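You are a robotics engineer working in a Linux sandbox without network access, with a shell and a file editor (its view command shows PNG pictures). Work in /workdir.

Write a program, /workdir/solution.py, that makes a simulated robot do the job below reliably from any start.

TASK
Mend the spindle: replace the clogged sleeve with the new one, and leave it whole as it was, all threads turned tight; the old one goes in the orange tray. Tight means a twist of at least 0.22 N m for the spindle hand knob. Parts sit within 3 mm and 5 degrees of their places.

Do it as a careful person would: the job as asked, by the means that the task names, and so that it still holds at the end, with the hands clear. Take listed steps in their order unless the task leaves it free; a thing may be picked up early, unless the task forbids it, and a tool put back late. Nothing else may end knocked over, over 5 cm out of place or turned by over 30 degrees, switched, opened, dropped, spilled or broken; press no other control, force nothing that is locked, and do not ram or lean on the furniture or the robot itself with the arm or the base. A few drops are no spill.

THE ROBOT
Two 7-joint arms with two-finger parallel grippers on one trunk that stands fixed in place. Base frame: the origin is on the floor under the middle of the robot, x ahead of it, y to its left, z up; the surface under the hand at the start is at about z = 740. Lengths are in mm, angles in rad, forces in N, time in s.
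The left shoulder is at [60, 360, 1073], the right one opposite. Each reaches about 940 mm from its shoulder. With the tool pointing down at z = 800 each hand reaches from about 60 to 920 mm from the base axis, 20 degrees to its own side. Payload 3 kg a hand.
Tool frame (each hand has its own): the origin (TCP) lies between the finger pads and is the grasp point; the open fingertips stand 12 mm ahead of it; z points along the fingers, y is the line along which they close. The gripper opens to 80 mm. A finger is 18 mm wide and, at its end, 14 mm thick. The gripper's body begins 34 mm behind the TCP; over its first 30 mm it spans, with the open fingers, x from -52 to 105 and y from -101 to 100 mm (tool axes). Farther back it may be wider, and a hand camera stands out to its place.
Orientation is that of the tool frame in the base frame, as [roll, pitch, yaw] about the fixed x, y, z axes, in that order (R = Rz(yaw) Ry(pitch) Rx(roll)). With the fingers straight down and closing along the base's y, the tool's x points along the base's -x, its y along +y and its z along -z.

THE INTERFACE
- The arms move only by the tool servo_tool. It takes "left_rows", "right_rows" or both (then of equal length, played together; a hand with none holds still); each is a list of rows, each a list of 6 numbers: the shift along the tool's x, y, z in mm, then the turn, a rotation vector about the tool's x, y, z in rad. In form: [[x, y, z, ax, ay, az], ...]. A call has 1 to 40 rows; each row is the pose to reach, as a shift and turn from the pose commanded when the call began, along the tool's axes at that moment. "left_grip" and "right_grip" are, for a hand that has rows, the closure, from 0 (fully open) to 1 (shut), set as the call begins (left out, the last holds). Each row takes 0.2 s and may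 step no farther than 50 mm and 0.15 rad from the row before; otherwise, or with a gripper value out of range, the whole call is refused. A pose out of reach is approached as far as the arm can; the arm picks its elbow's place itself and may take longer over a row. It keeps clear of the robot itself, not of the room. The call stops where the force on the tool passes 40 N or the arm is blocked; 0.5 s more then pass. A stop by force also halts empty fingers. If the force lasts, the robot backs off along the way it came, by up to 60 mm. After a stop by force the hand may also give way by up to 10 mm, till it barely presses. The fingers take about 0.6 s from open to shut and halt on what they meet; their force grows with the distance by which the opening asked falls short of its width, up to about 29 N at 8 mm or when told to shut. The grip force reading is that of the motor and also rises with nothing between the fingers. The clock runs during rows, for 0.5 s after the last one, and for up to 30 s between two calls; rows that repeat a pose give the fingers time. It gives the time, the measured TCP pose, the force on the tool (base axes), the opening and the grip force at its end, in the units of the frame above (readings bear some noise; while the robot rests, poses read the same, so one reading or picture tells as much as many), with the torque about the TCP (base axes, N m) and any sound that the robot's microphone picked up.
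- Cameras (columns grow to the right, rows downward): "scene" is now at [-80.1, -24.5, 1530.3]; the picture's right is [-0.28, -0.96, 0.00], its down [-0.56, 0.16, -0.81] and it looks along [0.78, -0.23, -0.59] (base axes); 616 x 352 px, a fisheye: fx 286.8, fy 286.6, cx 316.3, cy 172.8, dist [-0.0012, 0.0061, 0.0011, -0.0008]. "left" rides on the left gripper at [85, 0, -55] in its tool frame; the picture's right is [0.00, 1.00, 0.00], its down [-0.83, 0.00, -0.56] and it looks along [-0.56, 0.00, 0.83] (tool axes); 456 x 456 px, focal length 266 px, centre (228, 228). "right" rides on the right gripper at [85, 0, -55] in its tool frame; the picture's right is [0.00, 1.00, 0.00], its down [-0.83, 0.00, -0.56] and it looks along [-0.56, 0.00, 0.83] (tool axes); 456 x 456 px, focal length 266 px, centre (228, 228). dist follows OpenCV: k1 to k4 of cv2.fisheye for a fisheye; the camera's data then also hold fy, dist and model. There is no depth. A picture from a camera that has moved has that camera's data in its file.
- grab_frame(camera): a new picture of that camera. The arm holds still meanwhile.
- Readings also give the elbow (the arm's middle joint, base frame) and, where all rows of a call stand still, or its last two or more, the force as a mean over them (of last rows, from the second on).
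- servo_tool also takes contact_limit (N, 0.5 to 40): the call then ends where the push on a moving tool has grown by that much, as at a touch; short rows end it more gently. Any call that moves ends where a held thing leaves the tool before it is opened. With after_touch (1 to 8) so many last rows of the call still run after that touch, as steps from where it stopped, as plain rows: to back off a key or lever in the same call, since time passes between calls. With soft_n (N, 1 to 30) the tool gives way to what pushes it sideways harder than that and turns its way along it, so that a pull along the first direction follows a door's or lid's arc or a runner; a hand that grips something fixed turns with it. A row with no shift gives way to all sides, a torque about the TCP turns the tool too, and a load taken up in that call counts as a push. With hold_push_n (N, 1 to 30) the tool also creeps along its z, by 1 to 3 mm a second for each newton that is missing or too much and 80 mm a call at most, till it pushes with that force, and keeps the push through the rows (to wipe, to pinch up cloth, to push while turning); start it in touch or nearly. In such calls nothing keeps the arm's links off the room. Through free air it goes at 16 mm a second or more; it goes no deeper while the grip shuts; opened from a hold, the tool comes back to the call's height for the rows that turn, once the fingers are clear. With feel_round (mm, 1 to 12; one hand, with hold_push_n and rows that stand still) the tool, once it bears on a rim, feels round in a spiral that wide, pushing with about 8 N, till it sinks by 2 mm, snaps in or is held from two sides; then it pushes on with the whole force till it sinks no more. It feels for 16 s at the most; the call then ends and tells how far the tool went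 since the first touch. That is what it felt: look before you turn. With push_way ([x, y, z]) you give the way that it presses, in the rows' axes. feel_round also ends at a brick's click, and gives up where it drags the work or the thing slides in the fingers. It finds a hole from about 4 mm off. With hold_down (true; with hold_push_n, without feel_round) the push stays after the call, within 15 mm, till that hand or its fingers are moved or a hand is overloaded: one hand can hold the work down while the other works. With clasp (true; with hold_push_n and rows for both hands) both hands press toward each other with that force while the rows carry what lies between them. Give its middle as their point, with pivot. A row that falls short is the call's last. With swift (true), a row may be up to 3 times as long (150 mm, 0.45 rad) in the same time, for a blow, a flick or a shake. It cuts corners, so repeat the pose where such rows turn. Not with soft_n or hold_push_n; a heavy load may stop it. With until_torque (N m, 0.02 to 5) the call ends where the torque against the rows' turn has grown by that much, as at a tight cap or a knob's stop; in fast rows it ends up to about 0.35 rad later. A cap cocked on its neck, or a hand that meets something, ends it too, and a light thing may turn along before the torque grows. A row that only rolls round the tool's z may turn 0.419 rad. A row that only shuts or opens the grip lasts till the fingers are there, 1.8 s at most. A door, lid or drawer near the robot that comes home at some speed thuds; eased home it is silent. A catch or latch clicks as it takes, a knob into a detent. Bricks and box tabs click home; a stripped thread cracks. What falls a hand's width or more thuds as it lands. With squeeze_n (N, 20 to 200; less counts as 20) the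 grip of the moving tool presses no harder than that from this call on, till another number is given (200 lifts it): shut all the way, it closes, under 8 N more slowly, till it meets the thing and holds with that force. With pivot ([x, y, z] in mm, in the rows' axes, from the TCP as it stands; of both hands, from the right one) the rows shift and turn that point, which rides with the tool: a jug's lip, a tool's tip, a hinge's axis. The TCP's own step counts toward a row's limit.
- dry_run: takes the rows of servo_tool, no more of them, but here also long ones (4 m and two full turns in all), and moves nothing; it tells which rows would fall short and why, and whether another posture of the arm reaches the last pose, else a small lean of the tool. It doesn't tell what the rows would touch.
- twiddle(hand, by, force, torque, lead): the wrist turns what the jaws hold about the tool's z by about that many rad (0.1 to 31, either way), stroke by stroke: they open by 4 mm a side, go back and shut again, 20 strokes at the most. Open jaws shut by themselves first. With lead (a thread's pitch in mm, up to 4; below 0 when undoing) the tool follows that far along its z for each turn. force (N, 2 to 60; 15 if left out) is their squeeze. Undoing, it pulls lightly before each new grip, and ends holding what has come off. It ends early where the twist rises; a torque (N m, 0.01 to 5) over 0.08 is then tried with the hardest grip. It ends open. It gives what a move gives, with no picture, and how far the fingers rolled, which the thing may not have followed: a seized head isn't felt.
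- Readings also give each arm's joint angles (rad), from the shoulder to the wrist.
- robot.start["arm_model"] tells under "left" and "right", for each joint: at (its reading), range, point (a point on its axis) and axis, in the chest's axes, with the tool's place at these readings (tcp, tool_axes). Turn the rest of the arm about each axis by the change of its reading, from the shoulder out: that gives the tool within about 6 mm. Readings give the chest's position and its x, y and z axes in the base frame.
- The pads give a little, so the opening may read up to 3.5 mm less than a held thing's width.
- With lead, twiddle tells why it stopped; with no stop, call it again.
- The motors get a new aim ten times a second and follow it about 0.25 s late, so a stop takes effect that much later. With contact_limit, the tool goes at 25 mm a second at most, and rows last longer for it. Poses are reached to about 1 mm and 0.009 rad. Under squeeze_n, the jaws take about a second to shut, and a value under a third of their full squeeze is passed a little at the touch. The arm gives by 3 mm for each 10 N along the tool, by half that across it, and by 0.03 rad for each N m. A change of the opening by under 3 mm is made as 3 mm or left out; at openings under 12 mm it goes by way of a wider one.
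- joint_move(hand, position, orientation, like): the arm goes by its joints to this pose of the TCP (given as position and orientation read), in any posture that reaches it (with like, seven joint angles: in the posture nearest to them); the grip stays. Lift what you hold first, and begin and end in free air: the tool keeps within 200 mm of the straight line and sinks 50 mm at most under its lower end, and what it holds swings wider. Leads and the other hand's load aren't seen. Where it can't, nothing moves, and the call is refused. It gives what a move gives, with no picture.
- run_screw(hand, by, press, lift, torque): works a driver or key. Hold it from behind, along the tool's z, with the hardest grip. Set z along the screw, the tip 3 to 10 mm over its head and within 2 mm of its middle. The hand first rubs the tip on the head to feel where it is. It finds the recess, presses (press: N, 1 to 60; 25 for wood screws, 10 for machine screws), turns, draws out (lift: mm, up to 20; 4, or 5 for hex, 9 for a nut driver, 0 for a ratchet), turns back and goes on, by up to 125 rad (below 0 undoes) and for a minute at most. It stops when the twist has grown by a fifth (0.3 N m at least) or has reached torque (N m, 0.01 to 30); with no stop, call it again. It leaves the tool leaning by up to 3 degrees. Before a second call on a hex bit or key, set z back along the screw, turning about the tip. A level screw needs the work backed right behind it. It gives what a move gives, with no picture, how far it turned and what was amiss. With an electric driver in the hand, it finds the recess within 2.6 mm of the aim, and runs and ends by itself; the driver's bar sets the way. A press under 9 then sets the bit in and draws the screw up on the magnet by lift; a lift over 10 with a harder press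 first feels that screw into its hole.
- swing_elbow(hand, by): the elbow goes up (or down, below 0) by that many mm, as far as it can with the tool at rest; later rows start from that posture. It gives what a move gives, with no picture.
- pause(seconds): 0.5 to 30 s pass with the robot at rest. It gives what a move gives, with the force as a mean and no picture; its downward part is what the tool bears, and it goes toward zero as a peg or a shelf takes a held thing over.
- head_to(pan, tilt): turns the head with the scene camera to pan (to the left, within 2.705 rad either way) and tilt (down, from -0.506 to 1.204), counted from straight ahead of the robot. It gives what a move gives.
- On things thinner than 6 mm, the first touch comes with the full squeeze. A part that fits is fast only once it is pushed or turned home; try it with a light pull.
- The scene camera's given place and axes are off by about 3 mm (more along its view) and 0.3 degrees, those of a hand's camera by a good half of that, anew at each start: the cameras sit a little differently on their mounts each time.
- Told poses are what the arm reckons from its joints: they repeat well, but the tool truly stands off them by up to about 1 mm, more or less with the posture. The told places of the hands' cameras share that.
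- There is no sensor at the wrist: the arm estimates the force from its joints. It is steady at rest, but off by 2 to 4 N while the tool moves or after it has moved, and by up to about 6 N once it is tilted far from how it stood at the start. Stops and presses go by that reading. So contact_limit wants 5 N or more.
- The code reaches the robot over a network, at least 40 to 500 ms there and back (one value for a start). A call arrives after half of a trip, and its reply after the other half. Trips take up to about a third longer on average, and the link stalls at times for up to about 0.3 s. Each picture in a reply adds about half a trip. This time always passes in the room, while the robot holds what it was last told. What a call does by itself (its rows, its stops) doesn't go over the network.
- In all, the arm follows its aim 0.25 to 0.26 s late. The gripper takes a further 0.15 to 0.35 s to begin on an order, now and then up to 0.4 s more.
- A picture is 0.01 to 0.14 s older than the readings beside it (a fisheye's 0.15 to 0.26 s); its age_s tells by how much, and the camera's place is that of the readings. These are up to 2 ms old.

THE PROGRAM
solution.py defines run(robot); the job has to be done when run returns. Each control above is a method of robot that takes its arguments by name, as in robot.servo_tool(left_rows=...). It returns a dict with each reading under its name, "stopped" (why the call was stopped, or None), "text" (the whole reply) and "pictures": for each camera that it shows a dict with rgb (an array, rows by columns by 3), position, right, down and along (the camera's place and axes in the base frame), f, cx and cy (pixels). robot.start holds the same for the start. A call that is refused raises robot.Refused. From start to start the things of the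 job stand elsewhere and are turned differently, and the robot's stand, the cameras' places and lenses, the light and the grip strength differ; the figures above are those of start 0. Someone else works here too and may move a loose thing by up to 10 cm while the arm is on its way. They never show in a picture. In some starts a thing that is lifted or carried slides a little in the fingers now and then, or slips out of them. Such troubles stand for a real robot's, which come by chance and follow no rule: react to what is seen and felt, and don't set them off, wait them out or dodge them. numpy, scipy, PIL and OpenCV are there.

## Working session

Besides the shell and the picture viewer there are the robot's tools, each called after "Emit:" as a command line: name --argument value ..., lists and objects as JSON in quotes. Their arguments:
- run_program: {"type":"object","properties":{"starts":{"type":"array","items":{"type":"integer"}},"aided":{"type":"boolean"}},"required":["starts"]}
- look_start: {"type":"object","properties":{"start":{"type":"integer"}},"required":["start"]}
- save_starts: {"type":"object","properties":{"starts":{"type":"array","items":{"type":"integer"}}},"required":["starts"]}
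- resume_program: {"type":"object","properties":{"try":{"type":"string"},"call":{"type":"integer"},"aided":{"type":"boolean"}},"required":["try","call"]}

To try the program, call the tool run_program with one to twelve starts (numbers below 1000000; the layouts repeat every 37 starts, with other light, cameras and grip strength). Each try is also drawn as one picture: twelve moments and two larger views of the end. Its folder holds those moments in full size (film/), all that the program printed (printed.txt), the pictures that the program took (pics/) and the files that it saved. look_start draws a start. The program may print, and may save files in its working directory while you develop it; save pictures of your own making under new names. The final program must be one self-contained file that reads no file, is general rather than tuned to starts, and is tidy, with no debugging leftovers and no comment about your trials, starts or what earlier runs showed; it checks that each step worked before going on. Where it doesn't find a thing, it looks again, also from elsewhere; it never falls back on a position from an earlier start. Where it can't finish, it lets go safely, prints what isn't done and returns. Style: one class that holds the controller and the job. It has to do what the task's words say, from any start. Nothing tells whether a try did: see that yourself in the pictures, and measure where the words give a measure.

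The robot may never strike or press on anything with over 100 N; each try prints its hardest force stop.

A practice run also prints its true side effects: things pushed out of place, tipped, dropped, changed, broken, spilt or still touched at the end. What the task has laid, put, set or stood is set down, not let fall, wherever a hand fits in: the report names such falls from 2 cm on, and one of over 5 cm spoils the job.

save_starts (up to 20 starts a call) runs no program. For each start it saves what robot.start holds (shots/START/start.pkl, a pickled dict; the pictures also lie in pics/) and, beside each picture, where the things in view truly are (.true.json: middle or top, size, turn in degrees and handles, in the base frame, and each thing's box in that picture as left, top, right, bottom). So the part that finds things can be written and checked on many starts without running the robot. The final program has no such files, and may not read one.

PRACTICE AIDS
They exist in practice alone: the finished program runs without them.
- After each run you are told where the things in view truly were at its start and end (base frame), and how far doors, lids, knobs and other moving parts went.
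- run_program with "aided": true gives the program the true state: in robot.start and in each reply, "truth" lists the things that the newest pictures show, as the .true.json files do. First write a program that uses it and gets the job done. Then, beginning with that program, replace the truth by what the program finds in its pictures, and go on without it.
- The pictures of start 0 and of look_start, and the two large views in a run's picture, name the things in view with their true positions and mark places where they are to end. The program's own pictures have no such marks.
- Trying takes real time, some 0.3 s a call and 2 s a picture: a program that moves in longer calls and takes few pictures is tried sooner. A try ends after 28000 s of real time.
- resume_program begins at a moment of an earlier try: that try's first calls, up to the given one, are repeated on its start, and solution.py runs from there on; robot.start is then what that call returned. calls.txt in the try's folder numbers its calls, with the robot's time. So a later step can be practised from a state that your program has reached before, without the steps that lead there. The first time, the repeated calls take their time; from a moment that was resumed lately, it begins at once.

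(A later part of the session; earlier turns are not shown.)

```bash
cd /workdir && sed -n 420,1000p src/b_job.py
```

```text
        return slid

    def view_spindle(self, height, twist):
        """A view from straight above the spindle."""
        place = self.places["stand"][:3, 3]
        above = frame((*place[:2], TABLE + height), (0, 0, middle_yaw(self.hand, place) + twist)) @ DOWN
        self.travel(within_reach(self.hand, above))
        return self.look()

    def find_spindle(self, doubtful=None):
        """Measure the spindle from above, looking for it if it has been moved."""
        for _ in range(4):
            view = self.view_spindle(220 if self.held else 190, 0.8)
            try:
                if self.sight_spindle(view, 20, doubtful) < 4:
                    return view
            except RuntimeError:
                hand = self.hand
                self.search_stand()
                self.use(hand)
        raise LookupError("the spindle could not be measured")

    def calibrate(self):
        """Choose the hand for the spindle; measure the spindle and that hand's camera from all round."""
        for _ in range(3):
            stand = self.places["stand"]
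            ratings = {hand: min(merit(hand, frame((*stand[:2, 3], TABLE + height),
                                                   (0, 0, middle_yaw(hand, stand[:3, 3]))) @ DOWN,
                                       self.cloud(["stand", *self.stack], hand), 80) for height in (95, 150))
                       + 0.02 * HANDS[hand] * stand[1, 3] for hand in HANDS}
            self.main = max(ratings, key=ratings.get)
            self.use(self.main)
            self.find_spindle()
            if np.linalg.norm(self.places["stand"][:3, 3] - stand[:3, 3]) < 30 and self.fit_mount(
                    [self.view_spindle(*place) for place in CALIBRATION]):
                return
        raise LookupError("the spindle could not be measured")

    def fit_mount(self, views):
        """Fit the spindle's place and the camera's mount to views from all round. True if they agree."""
        spindle = [(name, self.places[name]) for name in ("stand", *self.stack) if name != "knob"]
        shifts = np.concatenate([slide_search([view], spindle, [], 20)[1][:2, 3] for view in views[:4]])
        effects = np.concatenate([np.c_[np.eye(2), -view["pose"][:2, :2]] for view in views[:4]])
        guess = np.linalg.lstsq(effects, shifts, rcond=None)[0]
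        stand, first = frame((*guess[:2], 0)) @ self.places["stand"], frame((*guess[2:], 0))
        views = [{**view, "pose": view["pose"] @ first} for view in views]
        stand = max((stand @ yawed(turn) for turn in np.arange(12) * SIXTH / 12), key=lambda pose: slide_search(
            views[:4], [("knob", raised(pose, SEATS["knob"]))], [], 1.2)[0])
        spindle = [(name, raised(stand, SEATS.get(name, 0))) for name in ("stand", *self.stack)]
        agreed, motion, mount = fit_edges(views, spindle, [], stand, (3, 3, 0, 0, 0, 0.2),
                                          (2, 2, 2, 0.003, 0.003, 0.003))
        if agreed < 0.55:
            return False
        self.places.update({name: motion @ pose for name, pose in spindle})
        self.mounts[self.hand] = self.mounts[self.hand] @ first @ mount
        return True

    # ------------------------------------------------------------ choosing grips and places

    def best_grip(self, hand, name, pose, holds, without=()):
        """The best of these holds for a hand on a part, as (merit, part's pose in the tool, part's pose).

        A lying sleeve or collar may be taken by either end; that end is then its top.
        """
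        cloud, poses = self.cloud([name, *without], hand), [pose]
        if pose[2, 2] < 0.5 and name not in UPTURNED:
            poses.append(pose @ frame((0, 0, SHAPES[name]["height"]), (0, np.pi, 0)))
        spins = np.arange(6) * SIXTH if name == "knob" else np.arange(12) * np.pi / 6
        return max(((merit(hand, end @ yawed(spin) @ hold, cloud, wide_for(name, pose))
                     - 0.3 * (hold[2, 3] - holds[0][2, 3]), inverse(yawed(spin) @ hold), end)
                    for hold in holds for end in poses for spin in spins), key=lambda option: option[0])

    def best_setting(self, hand, name, grip, seat, without=(), count=12):
        """The best turn in which to stand a part with this grip on a seat, as (merit, part's pose)."""
        cloud = self.cloud([name, *without], hand)
        poses = [seat @ yawed(turn) for turn in np.arange(count) * 2 * np.pi / count]
        return max(((merit(hand, pose @ inverse(grip), cloud, wide_for(name)), pose) for pose in poses),
                   key=lambda option: option[0])

    def best_spot(self, taker, holds):
        """Where on the table to stand the held part, so that `taker` can take it in one of these holds."""
        name, radius = self.held, SHAPES[self.held]["radius"]
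        cells = np.argwhere(self.free[::2, ::2] > radius + 12) * 2
        spots, on_mat = GRID[tuple(cells.T)], self.mat[tuple(cells.T)] > radius + 8
        cloud = self.cloud(["parked hand"])
        room = cdist(spots, cloud[cloud[:, 2] < TABLE + 70, :2]).min(1) - radius
        away = np.linalg.norm(spots - self.places["stand"][:2, 3], axis=1)
        liking = (25 if name == "flange" else 10) * on_mat + 0.3 * np.minimum(room, 50) - 0.12 * away
        liking += 2 * np.minimum(self.free[tuple(cells.T)] - radius - 30, 0)
        for hand in (self.hand, taker):
            liking[np.linalg.norm(spots - shoulder(hand)[:2], axis=1) > 880] = -np.inf
        if "sleeve" not in name:
            liking += 8 * np.clip(HANDS[self.main] * spots[:, 1] / 100, -1, 1)
        liking[(room < 22) | (away < 95 + radius)] = -np.inf
        liking[np.linalg.norm(spots - self.places["tray"][:2, 3], axis=1) < 80] = -np.inf
        if "leaflet" in self.places:
            liking[apply(inverse(self.places["leaflet"]), np.c_[spots, away])[:, 1] > -96] -= 60
        best = (-np.inf, None)
        for k in np.argsort(-liking):
            if liking[k] + 58 < best[0] or liking[k] == -np.inf:
                break
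            rating, pose = self.best_setting(self.hand, name, self.grip, frame((*spots[k], TABLE)), count=6)
            if rating > 0 and rating + liking[k] > best[0]:
                rating = min(rating, self.best_grip(taker, name, pose, holds)[0])
                if rating > 0 and rating + liking[k] > best[0]:
                    best = (rating + liking[k], pose)
        if best[1] is None:
            raise RuntimeError(f"there is no room to stand the {name}")
        return best[1]

    def tray_setting(self, hand, grip):
        return self.best_setting(hand, "old sleeve", grip, raised(self.places["tray"], 4), ["tray"])

    def tray_plan(self):
        """The hand that puts the old sleeve in the tray, and the holds in which it can do so."""
        holds = LOOSE["old sleeve"][:5]
        ratings = {hand: [self.tray_setting(hand, inverse(hold))[0] for hold in holds] for hand in HANDS}
        hand = max(HANDS, key=lambda hand: ratings[hand][0] + 12 * (hand == self.main))
        least = min(20, max(ratings[hand]))
        return hand, [hold for hold, rating in zip(holds, ratings[hand]) if rating >= least]

    # ------------------------------------------------------------ taking and setting down

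    def grasp(self, hand, name, holds):
        """Go to a part on the spindle or the table, look at it from close by and grip it."""
        self.use(hand)
        mounted = name in self.stack
        spindle = ["stand", *self.stack] if mounted else []
        for _ in range(4):
            rating, grip, pose = self.best_grip(hand, name, self.places[name], holds, spindle)
            if rating < 0:
                raise RuntimeError(f"the {name} cannot be reached")
            self.places[name], way = pose, way_up(pose)
            above = max(30, TABLE + SHAFT_TOP + 25 - (pose @ inverse(grip))[2, 3]) if mounted else 55
            self.travel(within_reach(hand, frame(above * way) @ pose @ inverse(grip)))
            view = self.look()
            if (self.sight_spindle(view) if mounted else self.sight_part(name, view)) < 4:
                break
        if mounted and self.sight_mounted(name, view) is None:
            raise RuntimeError(f"the {name} is not on the spindle")
        pose = self.places[name]
        if mounted:
            pose = nearest_turn(pose, self.pose() @ grip, SIXTH if name == "knob" else 0.01)
            pose[:2, 3] = self.places["stand"][:2, 3]
        tool = pose @ inverse(grip)
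        self.glide(frame(min(above, 25) * way) @ tool, 12, wide_for(name, pose))
        self.glide(tool, 5, contact_limit=9)
        if np.linalg.norm(self.pose()[:3, 3] - tool[:3, 3]) > 3:
            raise RuntimeError(f"the fingers met something above the {name}")
        self.settle(tool)
        upright = mounted or is_standing(pose)
        self.shut_jaws(name, upright and holds is EXACT[name])
        self.measure_grip(name, upright)

    def measure_grip(self, name, upright):
        """Measure how a part that has just been gripped sits in the jaws."""
        tool = self.pose()
        grip = inverse(tool) @ self.places[name]
        grip[1, 3] -= apply(grip, [0, 0, GRIPS[name][0]])[1]
        self.held, self.grip = name, grip
        view = self.look(at_load=True)
        if upright:
            motion = fit_edges([view], [(name, tool @ grip)], self.bodies(), frame(tool[:3, 3]), (1, 1, 0, 0, 0, 0))[1]
            self.grip = inverse(tool) @ motion @ tool @ grip
        else:
            self.grip = self.sight_load(view, True)[1]

    def take(self, hand, name, holds):
        """Grip a part and lift it clear of the spindle or the table."""
        self.grasp(hand, name, holds)
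        lift = 25 * way_up(self.places[name])
        if name in self.stack:
            if name == "knob":
                self.unscrew()
            self.stack.remove(name)
            lift = (0, 0, SHAFT_TOP + 12 - self.foot_height())
        if not self.glide(frame(lift) @ self.aims[hand], 5):
            raise RuntimeError(f"the {name} does not come free")

    def hand_over(self):
        """Pass a part that is held by its foot to the other hand, which then has it by its top."""
        name, giver, taker = self.held, self.hand, other_hand(self.hand)
        self.travel(meeting_pose(giver, 150, 0, -np.pi / 2))
        self.check_load()
        self.glide(meeting_pose(giver, 0, np.pi / 2, -np.pi / 2), 25)
        part, waiting = self.pose() @ self.grip, meeting_pose(taker, 120, np.pi / 2, 0)
        tool = nearest_turn(part, waiting @ inverse(EXACT[name][0]), SIXTH if name == "knob" else 0.01) @ EXACT[name][0]
        self.hand, self.held = taker, None
        try:
            self.glide(waiting, opening=wide_for(name) + 10)
            self.glide(tool @ frame((0, 0, -30)), 15)
            self.glide(tool, 4, contact_limit=10)
            self.shut_jaws(name, False)
        except RuntimeError:
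            self.withdraw(80)
            self.hand, self.held = giver, name
            raise
        grip, self.hand = inverse(self.pose()) @ part, giver
        self.withdraw(80)
        self.hand, self.held, self.grip = taker, name, grip
        self.glide(meeting_pose(taker, 150, 0, 0), 25)
        self.grip = self.sight_load(self.look(at_load=True), True)[1]

    def withdraw(self, opening):
        """Open the jaws, draw back from the other hand and park."""
        self.open_jaws(opening)
        self.glide(self.aims[self.hand] @ frame((0, 0, -120)), 15)
        self.glide(parking_pose(self.hand))

    def let_go(self, pose):
        """Open the jaws, leaving the held part at this pose, and rise clear of it."""
        name = self.held
        self.open_jaws(wide_for(name))
        self.places[name] = pose
        self.rise(max(45, (TABLE + SHAFT_TOP + 25) * (name in self.stack) - self.pose()[2, 3]))

    def set_down(self, pose):
        """Lower the held part from just above this pose and let go. False if something is in its way."""
        for _ in range(3):
            self.check_load()
            self.glide(raised(pose @ inverse(self.grip), 12), 5, contact_limit=8)
            self.glide(raised(pose @ inverse(self.grip), -1.5), 2, contact_limit=6)
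            if self.foot_height() > pose[2, 3] - TABLE + 2.5:
                self.check_load()
            if self.foot_height() < pose[2, 3] - TABLE + 4:
                name = self.held
                self.let_go(pose)
                self.sight_part(name, self.look())
                return True
            self.rise(15)
        return False

    def put_aside(self, taker, holds):
        """Stand the held part on a free spot of the table."""
        name = self.held
        self.check_load()
        for _ in range(4):
            pose = self.best_spot(taker, holds)
            self.travel(raised(pose @ inverse(self.grip), 30))
            around = apply(pose, ring(SHAPES[name]["radius"] + 6, 0, 24))
            if covers(self.look(), ("mat", "white"), around, 0.5) and self.set_down(pose):
                return
            self.free[grid_distance(pose[:3, 3]) < 60] = 0
        raise RuntimeError(f"no free spot was found for the {name}")

    def put_in_tray(self):
        self.check_load()
        rating, pose = self.tray_setting(self.hand, self.grip)
        if rating < 0:
            raise RuntimeError("the tray is out of this hand's reach")
        self.travel(raised(pose @ inverse(self.grip), 55))
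        floor = apply(self.places["tray"], PATTERNS["tray"][0][2])
        if not covers(self.look(), ("orange",), floor, 0.7) or not self.set_down(pose):
            raise RuntimeError("the tray is not where it was")

    def in_tray(self, name):
        middle = apply(inverse(self.places["tray"]), middle_of(name, self.places[name])[:3, 3])
        return bool(np.all(np.abs(middle) < (45, 55, 38)))

    # ------------------------------------------------------------ work on the spindle

    def over_shaft(self, turn, height, trial=0):
        """Tool pose that holds the part upright on the spindle's axis, its foot at this height.

        Later trials lie on a spiral round the axis.
        """
        aside = 0.45 * np.sqrt(trial) * np.array([np.cos(2.4 * trial), np.sin(2.4 * trial)])
        return frame((*(self.places["stand"][:2, 3] + aside), TABLE + height), (0, 0, turn)) @ inverse(self.grip)

    def line_up(self, turn, height):
        """Hold the part over the shaft, checking both by eye."""
        for _ in range(4):
            self.settle(self.over_shaft(turn, height))
            slid = self.check_load()
            if self.sight_spindle(self.look()) < 1.0 and not slid:
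                break
        self.settle(self.over_shaft(turn, height))

    def bring_over_shaft(self, twist=None):
        """Carry the held part over the shaft. Returns the turn about the axis in which it is held."""
        self.check_load()
        stand = frame(self.places["stand"][:3, 3])
        pose = self.best_setting(self.hand, self.held, self.grip, raised(stand, SEATS[self.held]),
                                 ["stand", *self.stack], 24)[1]
        turn = np.arctan2(pose[1, 0], pose[0, 0])
        if twist is not None:
            turn += middle_yaw(self.hand, stand[:3, 3]) + twist - split_pose(self.hand, pose @ inverse(self.grip))[5]
        self.travel(self.over_shaft(turn, SHAFT_TOP + 25))
        self.check_load()
        self.sight_spindle(self.look(), 14)
        self.line_up(turn, SHAFT_TOP + 5)
        return turn

    def lowest_foot(self):
        """How low the held part can be brought on the spindle."""
        return max(SEATS[self.held], SLEEVE_STOP - inverse(self.grip)[2, 3])

    def slip_on(self):
        """Put the held sleeve, flange or collar on the spindle, down to its seat.

        Where it catches on an edge, it is lifted a little and lowered again just beside.
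        """
        name = self.held
        turn = self.bring_over_shaft()
        if "sleeve" in name:
            self.glide(self.over_shaft(turn, DRUM_TOP + 8), 4, contact_limit=8)
            self.line_up(turn, DRUM_TOP + 5)
        for trial in range(24):
            if trial:
                self.glide(self.over_shaft(turn, self.foot_height() + 2, trial), 3)
            self.glide(self.over_shaft(turn, self.lowest_foot() - 0.8, trial), 2, contact_limit=6 + trial / 3)
            if self.foot_height() > self.lowest_foot() + 2 and trial % 6 == 0:
                self.check_load()
            if self.foot_height() < self.lowest_foot() + 2:
                break
        else:
            raise RuntimeError(f"the {name} does not go on")
        self.stack.append(name)
        self.glide(raised(self.pose(), 0.7))
        self.let_go(raised(self.places["stand"], SEATS[name]))
        view = self.look()
        self.sight_spindle(view, doubtful=name)
        if self.sight_mounted(name, view) is None or not self.is_seated(name):
            raise RuntimeError(f"the {name} is not on its seat")

    def is_seated(self, name):
        return name in self.stack and abs(self.places[name][2, 3] - TABLE - SEATS[name]) < 2.5

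    def turn_knob(self, angle, step, **options):
        """Turn the held knob about the spindle's axis, following the thread. True unless stopped."""
        axis = frame((*self.places["stand"][:2, 3], 0))
        count = int(np.ceil(abs(angle) / step))
        for done in range(0, count, 40):
            aim, rows = self.aims[self.hand], []
            for part in np.arange(1, min(40, count - done) + 1) * angle / count:
                rise = part * PITCH / (2 * np.pi)
                if step > 0.15:
                    rows.append(np.array([0, 0, -rise, 0, 0, -part]))
                else:
                    goal = raised(axis @ yawed(part) @ inverse(axis) @ aim, rise)
                    rows.append(np.r_[(inverse(aim) @ goal)[:3, 3], part * aim[2, :3]])
            if not self.servo(rows, **options):
                return False
        return True

    def regrip_knob(self, twist):
        """Let go of the knob on its thread, roll to about this twist and grip it again.

        Returns the knob's height over its seat.
        """
        self.places["knob"] = raised(self.places["stand"], self.foot_height())
        self.open_jaws(wide_for("knob"))
        angle = SIXTH * np.trunc((twist - self.twist()) / SIXTH + 0.04 * np.sign(twist))
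        if angle:
            count = int(abs(angle) / 0.4) + 1
            self.servo([np.array([0, 0, 0, 0, 0, -angle * k / count]) for k in range(1, count + 1)])
        view = self.look()
        self.sight_spindle(view, 3)
        rise = self.sight_mounted("knob", view)
        if rise is None:
            raise RuntimeError("the knob is not on the shaft")
        knob = nearest_turn(self.places["knob"], self.pose() @ inverse(EXACT["knob"][0]), SIXTH)
        knob[:2, 3] = self.places["stand"][:2, 3]
        self.settle(knob @ EXACT["knob"][0])
        self.shut_jaws("knob")
        self.held, self.grip = "knob", inverse(self.pose()) @ knob
        return rise

    def unscrew(self):
        """Undo the held knob till it is off its thread. The first turn presses the stand down."""
        if self.foot_height() < SHAFT_TOP - 3 or not self.comes_free():
            highest, idle = -np.inf, 0
            while idle < 3:
                rise = self.regrip_knob(-ROLL_RANGE)
                highest, idle = max(highest, rise), (idle + 1) * (rise < highest + 0.4)
                if rise < 0.7:
                    self.tight_height = SEATS["knob"] + rise
                    self.press(8)
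                    self.turn_knob(SIXTH, 0.1)
                    self.press(0)
                self.turn_knob(ROLL_RANGE - self.twist(), 0.4)
                if rise > 4 and self.comes_free():
                    break
            else:
                raise RuntimeError("the knob does not come off")

    def start_thread(self):
        """Set the held knob on the shaft and turn it till its thread has caught."""
        for trial in range(6):
            turn = self.bring_over_shaft(ROLL_RANGE)
            self.glide(self.over_shaft(turn, SHAFT_TOP - 3.5, 2 * trial), 1.0, contact_limit=6)
            self.press(3)
            self.turn_knob(-2 * ROLL_RANGE, 0.14)
            self.press(0)
            if not self.comes_free():
                self.stack.append("knob")
                return
            self.rise(20, 5)
        raise RuntimeError("the knob's thread does not catch")

    def tighten(self):
        """Run the held knob down its thread and twist it home."""
        lowest, idle = np.inf, 0
        while idle < 4:
            left = (self.regrip_knob(ROLL_RANGE) + SEATS["knob"] - self.tight_height) / PITCH * 2 * np.pi
            lowest, idle = min(lowest, left), (idle + 1) * (left > lowest - 1.5)
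            quick = min(left - 3.5, self.twist() + ROLL_RANGE)
            if quick > 0.3:
                self.turn_knob(-quick, 0.4)
            while self.twist() + ROLL_RANGE > 0.8:
                if self.turn_knob(0.6 - ROLL_RANGE - self.twist(), 0.07, until_torque=0.4):
                    break
                if self.twist_home():
                    self.let_go(self.pose() @ self.grip)
                    return
        raise RuntimeError("the knob does not get tight")

    def twist_home(self):
        """Turn on in small steps while the twist grows. True once it is well over what is asked."""
        twists, tight = [], False
        self.press(7)
        for count in range(1, int((self.twist() + ROLL_RANGE) / 0.04)):
            self.turn_knob(-0.04, 0.1)
            twists.append(self.reading("ft_torque")[2])
            tight = count >= 4 and np.mean(twists[-4:]) > 0.55
            if tight or count >= 7 and np.mean(twists[-4:]) < 0.25:
                break
        self.press(0)
        return tight

    # ------------------------------------------------------------ the steps

    def fetch(self, name, hand, holds):
        """Get a part into a hand in one of these holds.

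        One that cannot be taken so where it lies is first stood on a better spot.
        """
        for _ in range(0 if name in self.stack else 3):
            pose = self.places[name]
            others = UPTURNED[name] if is_upturned(name, pose) else LOOSE[name]
            rating, helper = max((self.best_grip(either, name, pose, others)[0], either) for either in HANDS)
            if "sleeve" in name or is_standing(pose):
                if self.best_grip(hand, name, pose, holds)[0] > np.clip(rating - 10, 0, 25):
                    break
            self.take(helper, name, others)
            if is_upturned(name, pose):
                self.hand_over()
            self.put_aside(hand, holds)
        self.take(hand, name, holds)

    def remove(self, name):
        if name in self.stack:
            self.take(self.main, name, EXACT[name])
            self.put_aside(self.main, EXACT[name])

    def scrap(self, name):
        hand, holds = self.tray_plan()
        if name in self.stack:
            self.take(self.main, name, EXACT[name])
            if hand != self.main:
                self.put_aside(hand, holds)
        if not self.held and not self.in_tray(name):
            self.fetch(name, hand, holds)
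        if self.held:
            self.put_in_tray()

    def mount(self, name):
        if not self.is_seated(name):
            self.fetch(name, self.main, EXACT[name])
            self.slip_on()

    def fasten(self, name):
        if name in self.stack:
            self.grasp(self.main, name, EXACT[name])
            if self.comes_free():
                self.stack.remove(name)
                self.rise(20, 5)
        else:
            self.fetch(name, self.main, EXACT[name])
        if name not in self.stack:
            self.start_thread()
        self.tighten()
        view = self.find_spindle()
        if self.sight_mounted(name, view) is None or not self.is_seated(name):
            raise RuntimeError("the knob is not down on the collar")

    def confirm_scrapped(self, name):
        self.search_tray()
        self.search_part(name)
        self.scrap(name)

    def back_off(self):
        """Let go of anything that is fast and rise clear of the spindle."""
        self.press(0)
        if self.held and (self.held in self.stack or not self.comes_free()):
            self.places[self.held] = self.pose() @ self.grip
            self.held = None
        if not self.held:
            self.open_jaws(min(80, self.reading("grip_width") + 20))
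        clear = SHAFT_TOP + 25 - (self.foot_height() if self.held else self.pose()[2, 3] - TABLE)
        near = np.linalg.norm(self.pose()[:2, 3] - self.places["stand"][:2, 3]) < 60
        self.rise(max(clear * near, 30), 8)

    def recover(self, name):
        """Free the hand, then see anew where the spindle is, and whether the part is on it or where else."""
        stand = self.places["stand"]
        self.back_off()
        if self.held:
            if self.hand == self.main:
                self.find_spindle()
            self.put_aside(self.hand, LOOSE[name])
        last = self.places.get(name, stand)
        self.stack = [part for part in self.stack if part != name]
        on_top = all(SEATS[part] < SEATS[name] for part in self.stack)
        if on_top:
            self.stack.append(name)
            self.places[name] = raised(self.places["stand"], SEATS[name])
        self.use(self.main)
        view = self.find_spindle(name)
        if on_top and self.sight_mounted(name, view, anywhere=True) is None:
            self.stack.remove(name)
        if name not in self.stack:
            self.places[name] = last
            self.search_part(name)
        if name == "old sleeve":
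            self.search_tray()
        if np.linalg.norm(self.places["stand"][:3, 3] - stand[:3, 3]) > 30:
            self.calibrate()

    def attempt(self, step, name):
        for count in range(6):
            try:
                if count:
                    self.recover(name)
                return step(name)
            except RuntimeError as trouble:
                print(f"Trouble: {trouble}.")
        raise LookupError(f"the {name} could not be dealt with")

    def leave(self):
        """Set down what the hand still holds, and park."""
        try:
            if self.held:
                self.back_off()
            if self.held:
                self.put_aside(self.hand, LOOSE[self.held])
        except RuntimeError as trouble:
            print(f"Trouble: {trouble}.")
        if self.held:
            self.held, depth = None, self.foot_height()
            self.glide(raised(self.aims[self.hand], -depth), 4, contact_limit=8)
        self.open_jaws(80)
        self.rise(1130 - self.pose()[2, 3], 25)
        self.glide(parking_pose(self.hand))

    def run(self):
        steps = [(self.remove, "knob"), (self.remove, "collar"), (self.remove, "flange"),
                 (self.scrap, "old sleeve"), (self.mount, "new sleeve"), (self.mount, "flange"),
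                 (self.mount, "collar"), (self.fasten, "knob"), (self.confirm_scrapped, "old sleeve")]
        try:
            for self.hand in HANDS:
                self.leave()
            self.find_things()
            self.calibrate()
            self.search_part("new sleeve")
            while steps:
                self.attempt(*steps[0])
                del steps[0]
            self.travel(parking_pose(self.hand))
        except (LookupError, RuntimeError) as trouble:
            print(f"Stopping: {trouble}. Not done:",
                  ", ".join(f"{step.__name__.replace('_', ' ')} {name}" for step, name in steps) or "parking")
            self.leave()
        else:
            print("The new sleeve is on, the knob is tight and the old sleeve is in the tray.")


def run(robot):
    SpindleJob(robot).run()
```

```bash
cd /workdir && cat src/c_debug.py; cat lg.sh; cat ed.py; cat rv.py; cat build.sh; cat src/x3.py src/x4.py; cat t12.py
```

```text
import pickle as _pk, time as _time, traceback as _tb, functools as _ft
_TN={'stand':'sanding spindle stand','old sleeve':'clogged sleeve','new sleeve':'new sleeve','flange':'top flange','collar':'brass spacing collar','knob':'spindle hand knob','tray':'orange tray','leaflet':'spindle leaflet'}
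_LOG=open('log.txt','w'); _D={'n':0,'depth':0,'job':None}; _VIEWS=[]; _CALLS=[]
np.set_printoptions(precision=2,suppress=True,linewidth=250)
def _w(*a): _LOG.write('  '*_D['depth']+' '.join(str(x) for x in a)+'\n'); _LOG.flush()
def _short(x):
    if isinstance(x,np.ndarray) and x.shape==(4,4): return 'T'+str(np.round(x[:3,3],1))+str(np.round(x[:3,2],3))
    if isinstance(x,dict): return 'view'
    if isinstance(x,np.ndarray) and x.size>20: return 'arr'
    if isinstance(x,list) and x and isinstance(x[0],np.ndarray): return '[%d holds]'%len(x)
    if isinstance(x,(tuple,list)): return '('+','.join(_short(y) for y in x[:4])+')'
    if isinstance(x,(float,np.floating)): return '%.2f'%x
    return str(x)
def _trace(name):
    f=getattr(SpindleJob,name)
    @_ft.wraps(f)
    def g(s,*a,**k):
        _w('>',name,*[_short(x) for x in a],k or ''); _D['depth']+=1
        try: r=f(s,*a,**k)
        except Exception as e:
            _D['depth']-=1; _w('!',name,repr(e)); raise
        _D['depth']-=1
        if r is not None: _w('<',name,_short(r))
        return r
    setattr(SpindleJob,name,g)
for _n in [n for n in vars(SpindleJob) if not n.startswith('_') and n not in ('reading','pose','twist','call','servo','glide','cloud','look','bodies','best_grip','best_setting','tray_setting','lift_elbow','lookers','rise','lowest_foot','is_seated','candidates','press','over_shaft','foot_height','open_jaws','shut_jaws','attempt','use','move_spindle','run','settle','xx')]: _trace(_n)
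_call=SpindleJob.call
def _c(s,control,**a):
    _D['job']=s; r=_call(s,control,**a); _D['n']+=1; h=s.hand
    o={k:v for k,v in a.items() if not k.endswith('rows')}; rows=a.get(h+'_rows')
    known=('t:','left_','right_','chest','head pan','left joints','right joints','stops so far','stopped in')
    extra=' | '.join(l[:260] for l in r['text'].split('\n') if l and not l.startswith(known))
    if control!='grab_frame':
        _w('#%d t%.0f'%(_D['n'],r['t']),h[0],control if rows is None else '%dr'%len(rows),o or '',r[h+'_position'],'tw %.2f'%s.twist(),'F',r[h+'_force'],'Tz',r[h+'_ft_torque'][2],'w',r[h+'_grip_width'],r[h+'_finger_force'],('STOP '+r['stopped'][:120]) if r['stopped'] else '',extra)
    _CALLS.append((_D['n'],h,r[h+'_joint angles'],r[h+'_position'],r[h+'_orientation'],r[h+'_elbow']))
    return r
SpindleJob.call=_c
_look=SpindleJob.look
def _l(s,camera=None,at_load=False):
    v=_look(s,camera,at_load); T={t['name']:t for t in s.now.get('truth',[])}
    msg=''
    for n,tn in _TN.items():
        if tn in T and n in SHAPES and (n in s.places or n==s.held):
            P=s.pose()@s.grip if n==s.held else s.places[n]; hh={'knob':13.5,'stand':60}.get(n,SHAPES[n]['height']/2)
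            e=apply(P,[0,0,hh])-T[tn]['centre']
            if np.linalg.norm(e)>2 or n==s.held or T[tn].get('tilt') or n=='stand': msg+=' %s e%s tilt%s yaw%s;'%(n,np.round(e,1),T[tn].get('tilt'),T[tn].get('yaw'))
    _w('#%d look'%_D['n'],camera or s.hand,msg)
    _VIEWS.append(dict(n=_D['n'],cam=camera or s.hand,mount=s.mounts[camera or s.hand],tool=s.pose(),w=float(s.reading('grip_width')),places=dict(s.places),stack=list(s.stack),held=s.held,grip=s.grip,bias=None,truth=T,white=s.whites[camera or s.hand],at_load=at_load))
    return v
SpindleJob.look=_l
_fit=fit_edges
def fit_edges(views,bodies,others,pivot,freedom,*a,**k):
    r=_fit(views,bodies,others,pivot,freedom,*a,**k)
    _w('fit',[b[0] for b in bodies],'q %.2f'%r[0],as_row(inverse(pivot)@r[1]@pivot)*[1,1,1,57.3,57.3,57.3],(as_row(r[2])*[1,1,1,1e3,1e3,1e3]) if a and np.any(a[0]) else '')
    return r
_run=run
def run(robot):
    t0=_time.process_time()
    try: _run(robot)
    except Exception as e:
        _w(_tb.format_exc()); print('FAILED',repr(e)[:200])
    print('cpu %.0f'%(_time.process_time()-t0))
    _pk.dump(dict(views=_VIEWS,calls=_CALLS,model=robot.start.get('arm_model')),open('log.pkl','wb'))
#!/bin/bash
# usage: lg.sh run start from-pattern [nlines] [fit]
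f=runs/$1_start$2/log.txt
if [ -z "$5" ]; then awk -v p="$3" '$0~p{f=1} f' $f | grep -v "^ *fit \["; else awk -v p="$3" '$0~p{f=1} f' $f; fi | sed -e "s/{'[a-z]*_grip': 0.0} //" -e "s/'[a-z]*_grip'/g/" -e "s/'contact_limit'/cl/" -e 's/STOP stopped in row \([0-9]*\) ([a-z]* hand): the force on the tool changed.*/STOP\1 touch/' -e 's/^ *//' | grep -v -E "^> (sight_load|check_load|sight_spindle|sight_part|sight_seated)" | cut -c1-${W:-170} | head -${4:-60}
def edit(path,*pairs):
    s=open(path).read()
    for a,b in pairs:
        assert s.count(a)==1,(s.count(a),a[:80])
        s=s.replace(a,b)
    open(path,'w').write(s)
def method(name,text,path='/workdir/src/b_job.py'):
    """replace a whole method"""
    import re
    s=open(path).read()
    i=s.index('    def %s('%name)
    m=re.search(r'\n(    def |    # ----|\ndef )',s[i+5:])
    j=i+5+m.start()
    s=s[:i]+text.strip('\n')+'\n'+s[j:] if text.strip() else s[:i]+s[j+1:]
    open(path,'w').write(s)
A='/workdir/src/a_head.py'; B='/workdir/src/b_job.py'; C='/workdir/src/c_debug.py'
import sys,glob,json,pickle,numpy as np,cv2
from PIL import Image
import core
from core import *
from v14 import sheet
np.set_printoptions(precision=2,suppress=True,linewidth=200)
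TN={'stand':'sanding spindle stand','old sleeve':'clogged sleeve','new sleeve':'new sleeve','flange':'top flange','collar':'brass spacing collar','knob':'spindle hand knob','tray':'orange tray','leaflet':'spindle leaflet'}
class Fake:
    Refused=KeyError
    def __init__(s,st,pic): s.start=st; s.pic=pic
    def grab_frame(s,camera): return {'pictures':{camera:s.pic}}
def load(run,start):
    d=f'runs/{run}_start{start}'
    L=pickle.load(open(d+'/log.pkl','rb'))
    files=sorted([f for f in glob.glob(d+'/pics/*.png') if not f.split('/')[-1].startswith('000')],key=lambda f:int(f.split('/')[-1].split('_')[0]))
    assert len(files)==len(L['views']),(len(files),len(L['views']))
    for v,f in zip(L['views'],files): v['file']=f; v['tag']=f'{run}/{start}#{v["n"]}'
    return {v['n']:v for v in L['views']}
def job_of(v):
    j=json.load(open(v['file'][:-3]+'json')); pic=dict(j); pic['rgb']=np.array(Image.open(v['file']).convert('RGB'))
    st={}
    for h in HANDS:
        st[h+'_position']=v['tool'][:3,3]; st[h+'_orientation']=Rotation.from_matrix(v['tool'][:3,:3]).as_euler('xyz'); st[h+'_grip_width']=v['w']
    J=SpindleJob(Fake(st,pic)); J.hand=v['cam'] if v['cam'] in HANDS else 'left'
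    J.mounts[v['cam']]=v['mount']; J.whites[v['cam']]=v['white']; J.places=dict(v['places']); J.stack=list(v['stack']); J.held=v['held']; J.grip=v['grip']
    return J,J.look(v['cam'],v['at_load'])
def overlay(view,bodies,others=(),k=2,size=220,centre=None):
    P,N=visible_edges(view,bodies,others); uv=project(view,P)
    im=(255*(np.clip(view['image'],0,255)/255)**0.7*(0.6+0.4*view['open'][...,None])).astype(np.uint8)
    im=cv2.resize(im,None,fx=k,fy=k,interpolation=cv2.INTER_CUBIC)
    for u in uv: cv2.circle(im,tuple(np.round((u+0.5)*k-0.5).astype(int)),1,(255,0,255),-1)
    c=(uv.min(0)+uv.max(0))/2 if len(uv) else np.array([228,228])
    c=np.clip(c.astype(int),size//2,np.array(view['open'].shape[::-1])-size//2)
    return im[(c[1]-size//2)*k:(c[1]+size//2)*k,(c[0]-size//2)*k:(c[0]+size//2)*k]
#!/bin/bash
cd /workdir
if [ "$1" = final ]; then cat src/a_head.py src/b_job.py > solution.py; else cat src/a_head.py src/b_job.py src/c_debug.py $1 > solution.py; fi
cat src/a_head.py src/b_job.py > core.py
python -m py_compile solution.py && wc -l core.py

def _run(robot):
    s=SpindleJob(robot); s.stack=['new sleeve','flange','collar']
    for s.hand in HANDS: s.leave()
    s.find_things(); s.places['new sleeve']=raised(s.places['stand'],24); s.calibrate()
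    s.search_part('knob'); s.attempt(s.fasten,'knob'); s.travel(parking_pose(s.hand))

def _run(robot):
    s=SpindleJob(robot); s.hand='right'
    for by in (50,400,400):
        r=s.call('swing_elbow',hand='right',by=by); print(r['right_elbow'],r['right_position'],r['right_joint angles'],arm_spheres('right',s.pose())[0][-1].round(),r['t'],r['stopped'])
    s.servo([np.zeros(6)]); print(s.now['right_position'],s.now['right_elbow'])
from rv import *
import core
_f=core.fit_edges; Q=[]
def f(*a,**k):
    r=_f(*a,**k); Q.append(round(r[0],2)); return r
core.fit_edges=f
for s,n in ((100,214),(101,228)):
    V=load('020',s); J,v=job_of(V[n]); J.main='x'; Q.clear(); print(J.sight_part('new sleeve',v),Q)
def loc(s,ns,name,pt):
    V=load('020',s); vs=[job_of(V[n])[1] for n in ns]; J=job_of(V[ns[0]])[0]; J.views_of=lambda p:vs; Q.clear()
    r=J.locate(name,np.array(pt,float)); print(s,name,r,Q,r and (J.places[name][:3,3],J.places[name][:3,2]))
loc(100,(410,412),'knob',(685,170,740)); loc(106,(42,44),'new sleeve',(635,-255,740)); loc(10,(426,428),'old sleeve',(561,-354,740))
```

```bash
cd /workdir && cat runs/023_start117/printed.txt; grep -n -E "^ *(!|> (recover|hand_over|locate|search_part|fetch|take|put_aside|grasp|fasten|leave))|< locate" runs/023_start117/log.txt | cut -c1-160 | tail -70
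```

```text
Trouble: the knob left the fingers.
Trouble: the knob is not where it was.
Trouble: the knob left the fingers.
Trouble: the knob cannot be reached.
Trouble: the knob cannot be reached.
Trouble: the knob cannot be reached.
Trouble: the knob cannot be reached.
Stopping: the knob could not be dealt with. Not done: fasten knob, confirm scrapped old sleeve
cpu 30
969:    > hand_over 
1009:    > put_aside left [1 holds] 
1053:        ! sight_part RuntimeError('the knob is not where it was')
1054:      ! set_down RuntimeError('the knob is not where it was')
1055:    ! put_aside RuntimeError('the knob is not where it was')
1056:  ! fetch RuntimeError('the knob is not where it was')
1057:! fasten RuntimeError('the knob is not where it was')
1058:> recover knob 
1074:  > search_part knob 
1075:    > locate knob [640.   110.   752.65] 
1091:    < locate True
1092:> fasten knob 
1093:  > fetch knob left [1 holds] 
1094:    > take left knob [1 holds] 
1095:      > grasp left knob [1 holds] 
1123:      ! travel RuntimeError('the knob left the fingers')
1124:    ! bring_over_shaft RuntimeError('the knob left the fingers')
1125:  ! start_thread RuntimeError('the knob left the fingers')
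1126:! fasten RuntimeError('the knob left the fingers')
1127:> recover knob 
1143:  > search_part knob 
1144:    > locate knob [638.57 110.34 888.85] 
1159:    < locate False
1170:    > locate knob [735. 170. 740.] 
1185:    < locate True
1186:> fasten knob 
1187:  > fetch knob left [1 holds] 
1188:    > take left knob [1 holds] 
1189:      > grasp left knob [1 holds] 
1190:      ! grasp RuntimeError('the knob cannot be reached')
1191:    ! take RuntimeError('the knob cannot be reached')
1192:  ! fetch RuntimeError('the knob cannot be reached')
1193:! fasten RuntimeError('the knob cannot be reached')
1194:> recover knob 
1210:  > search_part knob 
1211:    > locate knob [738.75 166.33 753.75] 
1226:    < locate True
1227:> fasten knob 
1228:  > fetch knob left [1 holds] 
1229:    > take left knob [1 holds] 
1230:      > grasp left knob [1 holds] 
1231:      ! grasp RuntimeError('the knob cannot be reached')
1232:    ! take RuntimeError('the knob cannot be reached')
1233:  ! fetch RuntimeError('the knob cannot be reached')
1234:! fasten RuntimeError('the knob cannot be reached')
1235:> recover knob 
1251:  > search_part knob 
1252:    > locate knob [738.48 166.62 754.37] 
1267:    < locate True
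1268:> fasten knob 
1269:  > fetch knob left [1 holds] 
1270:    > take left knob [1 holds] 
1271:      > grasp left knob [1 holds] 
1272:      ! grasp RuntimeError('the knob cannot be reached')
1273:    ! take RuntimeError('the knob cannot be reached')
1274:  ! fetch RuntimeError('the knob cannot be reached')
1275:! fasten RuntimeError('the knob cannot be reached')
1276:> recover knob 
1292:  > search_part knob 
1293:    > locate knob [738.59 166.27 753.9 ] 
1308:    < locate True
1309:> fasten knob 
1310:  > fetch knob left [1 holds] 
1311:    > take left knob [1 holds] 
1312:      > grasp left knob [1 holds] 
1313:      ! grasp RuntimeError('the knob cannot be reached')
1314:    ! take RuntimeError('the knob cannot be reached')
1315:  ! fetch RuntimeError('the knob cannot be reached')
1316:! fasten RuntimeError('the knob cannot be reached')
1317:> leave 
```

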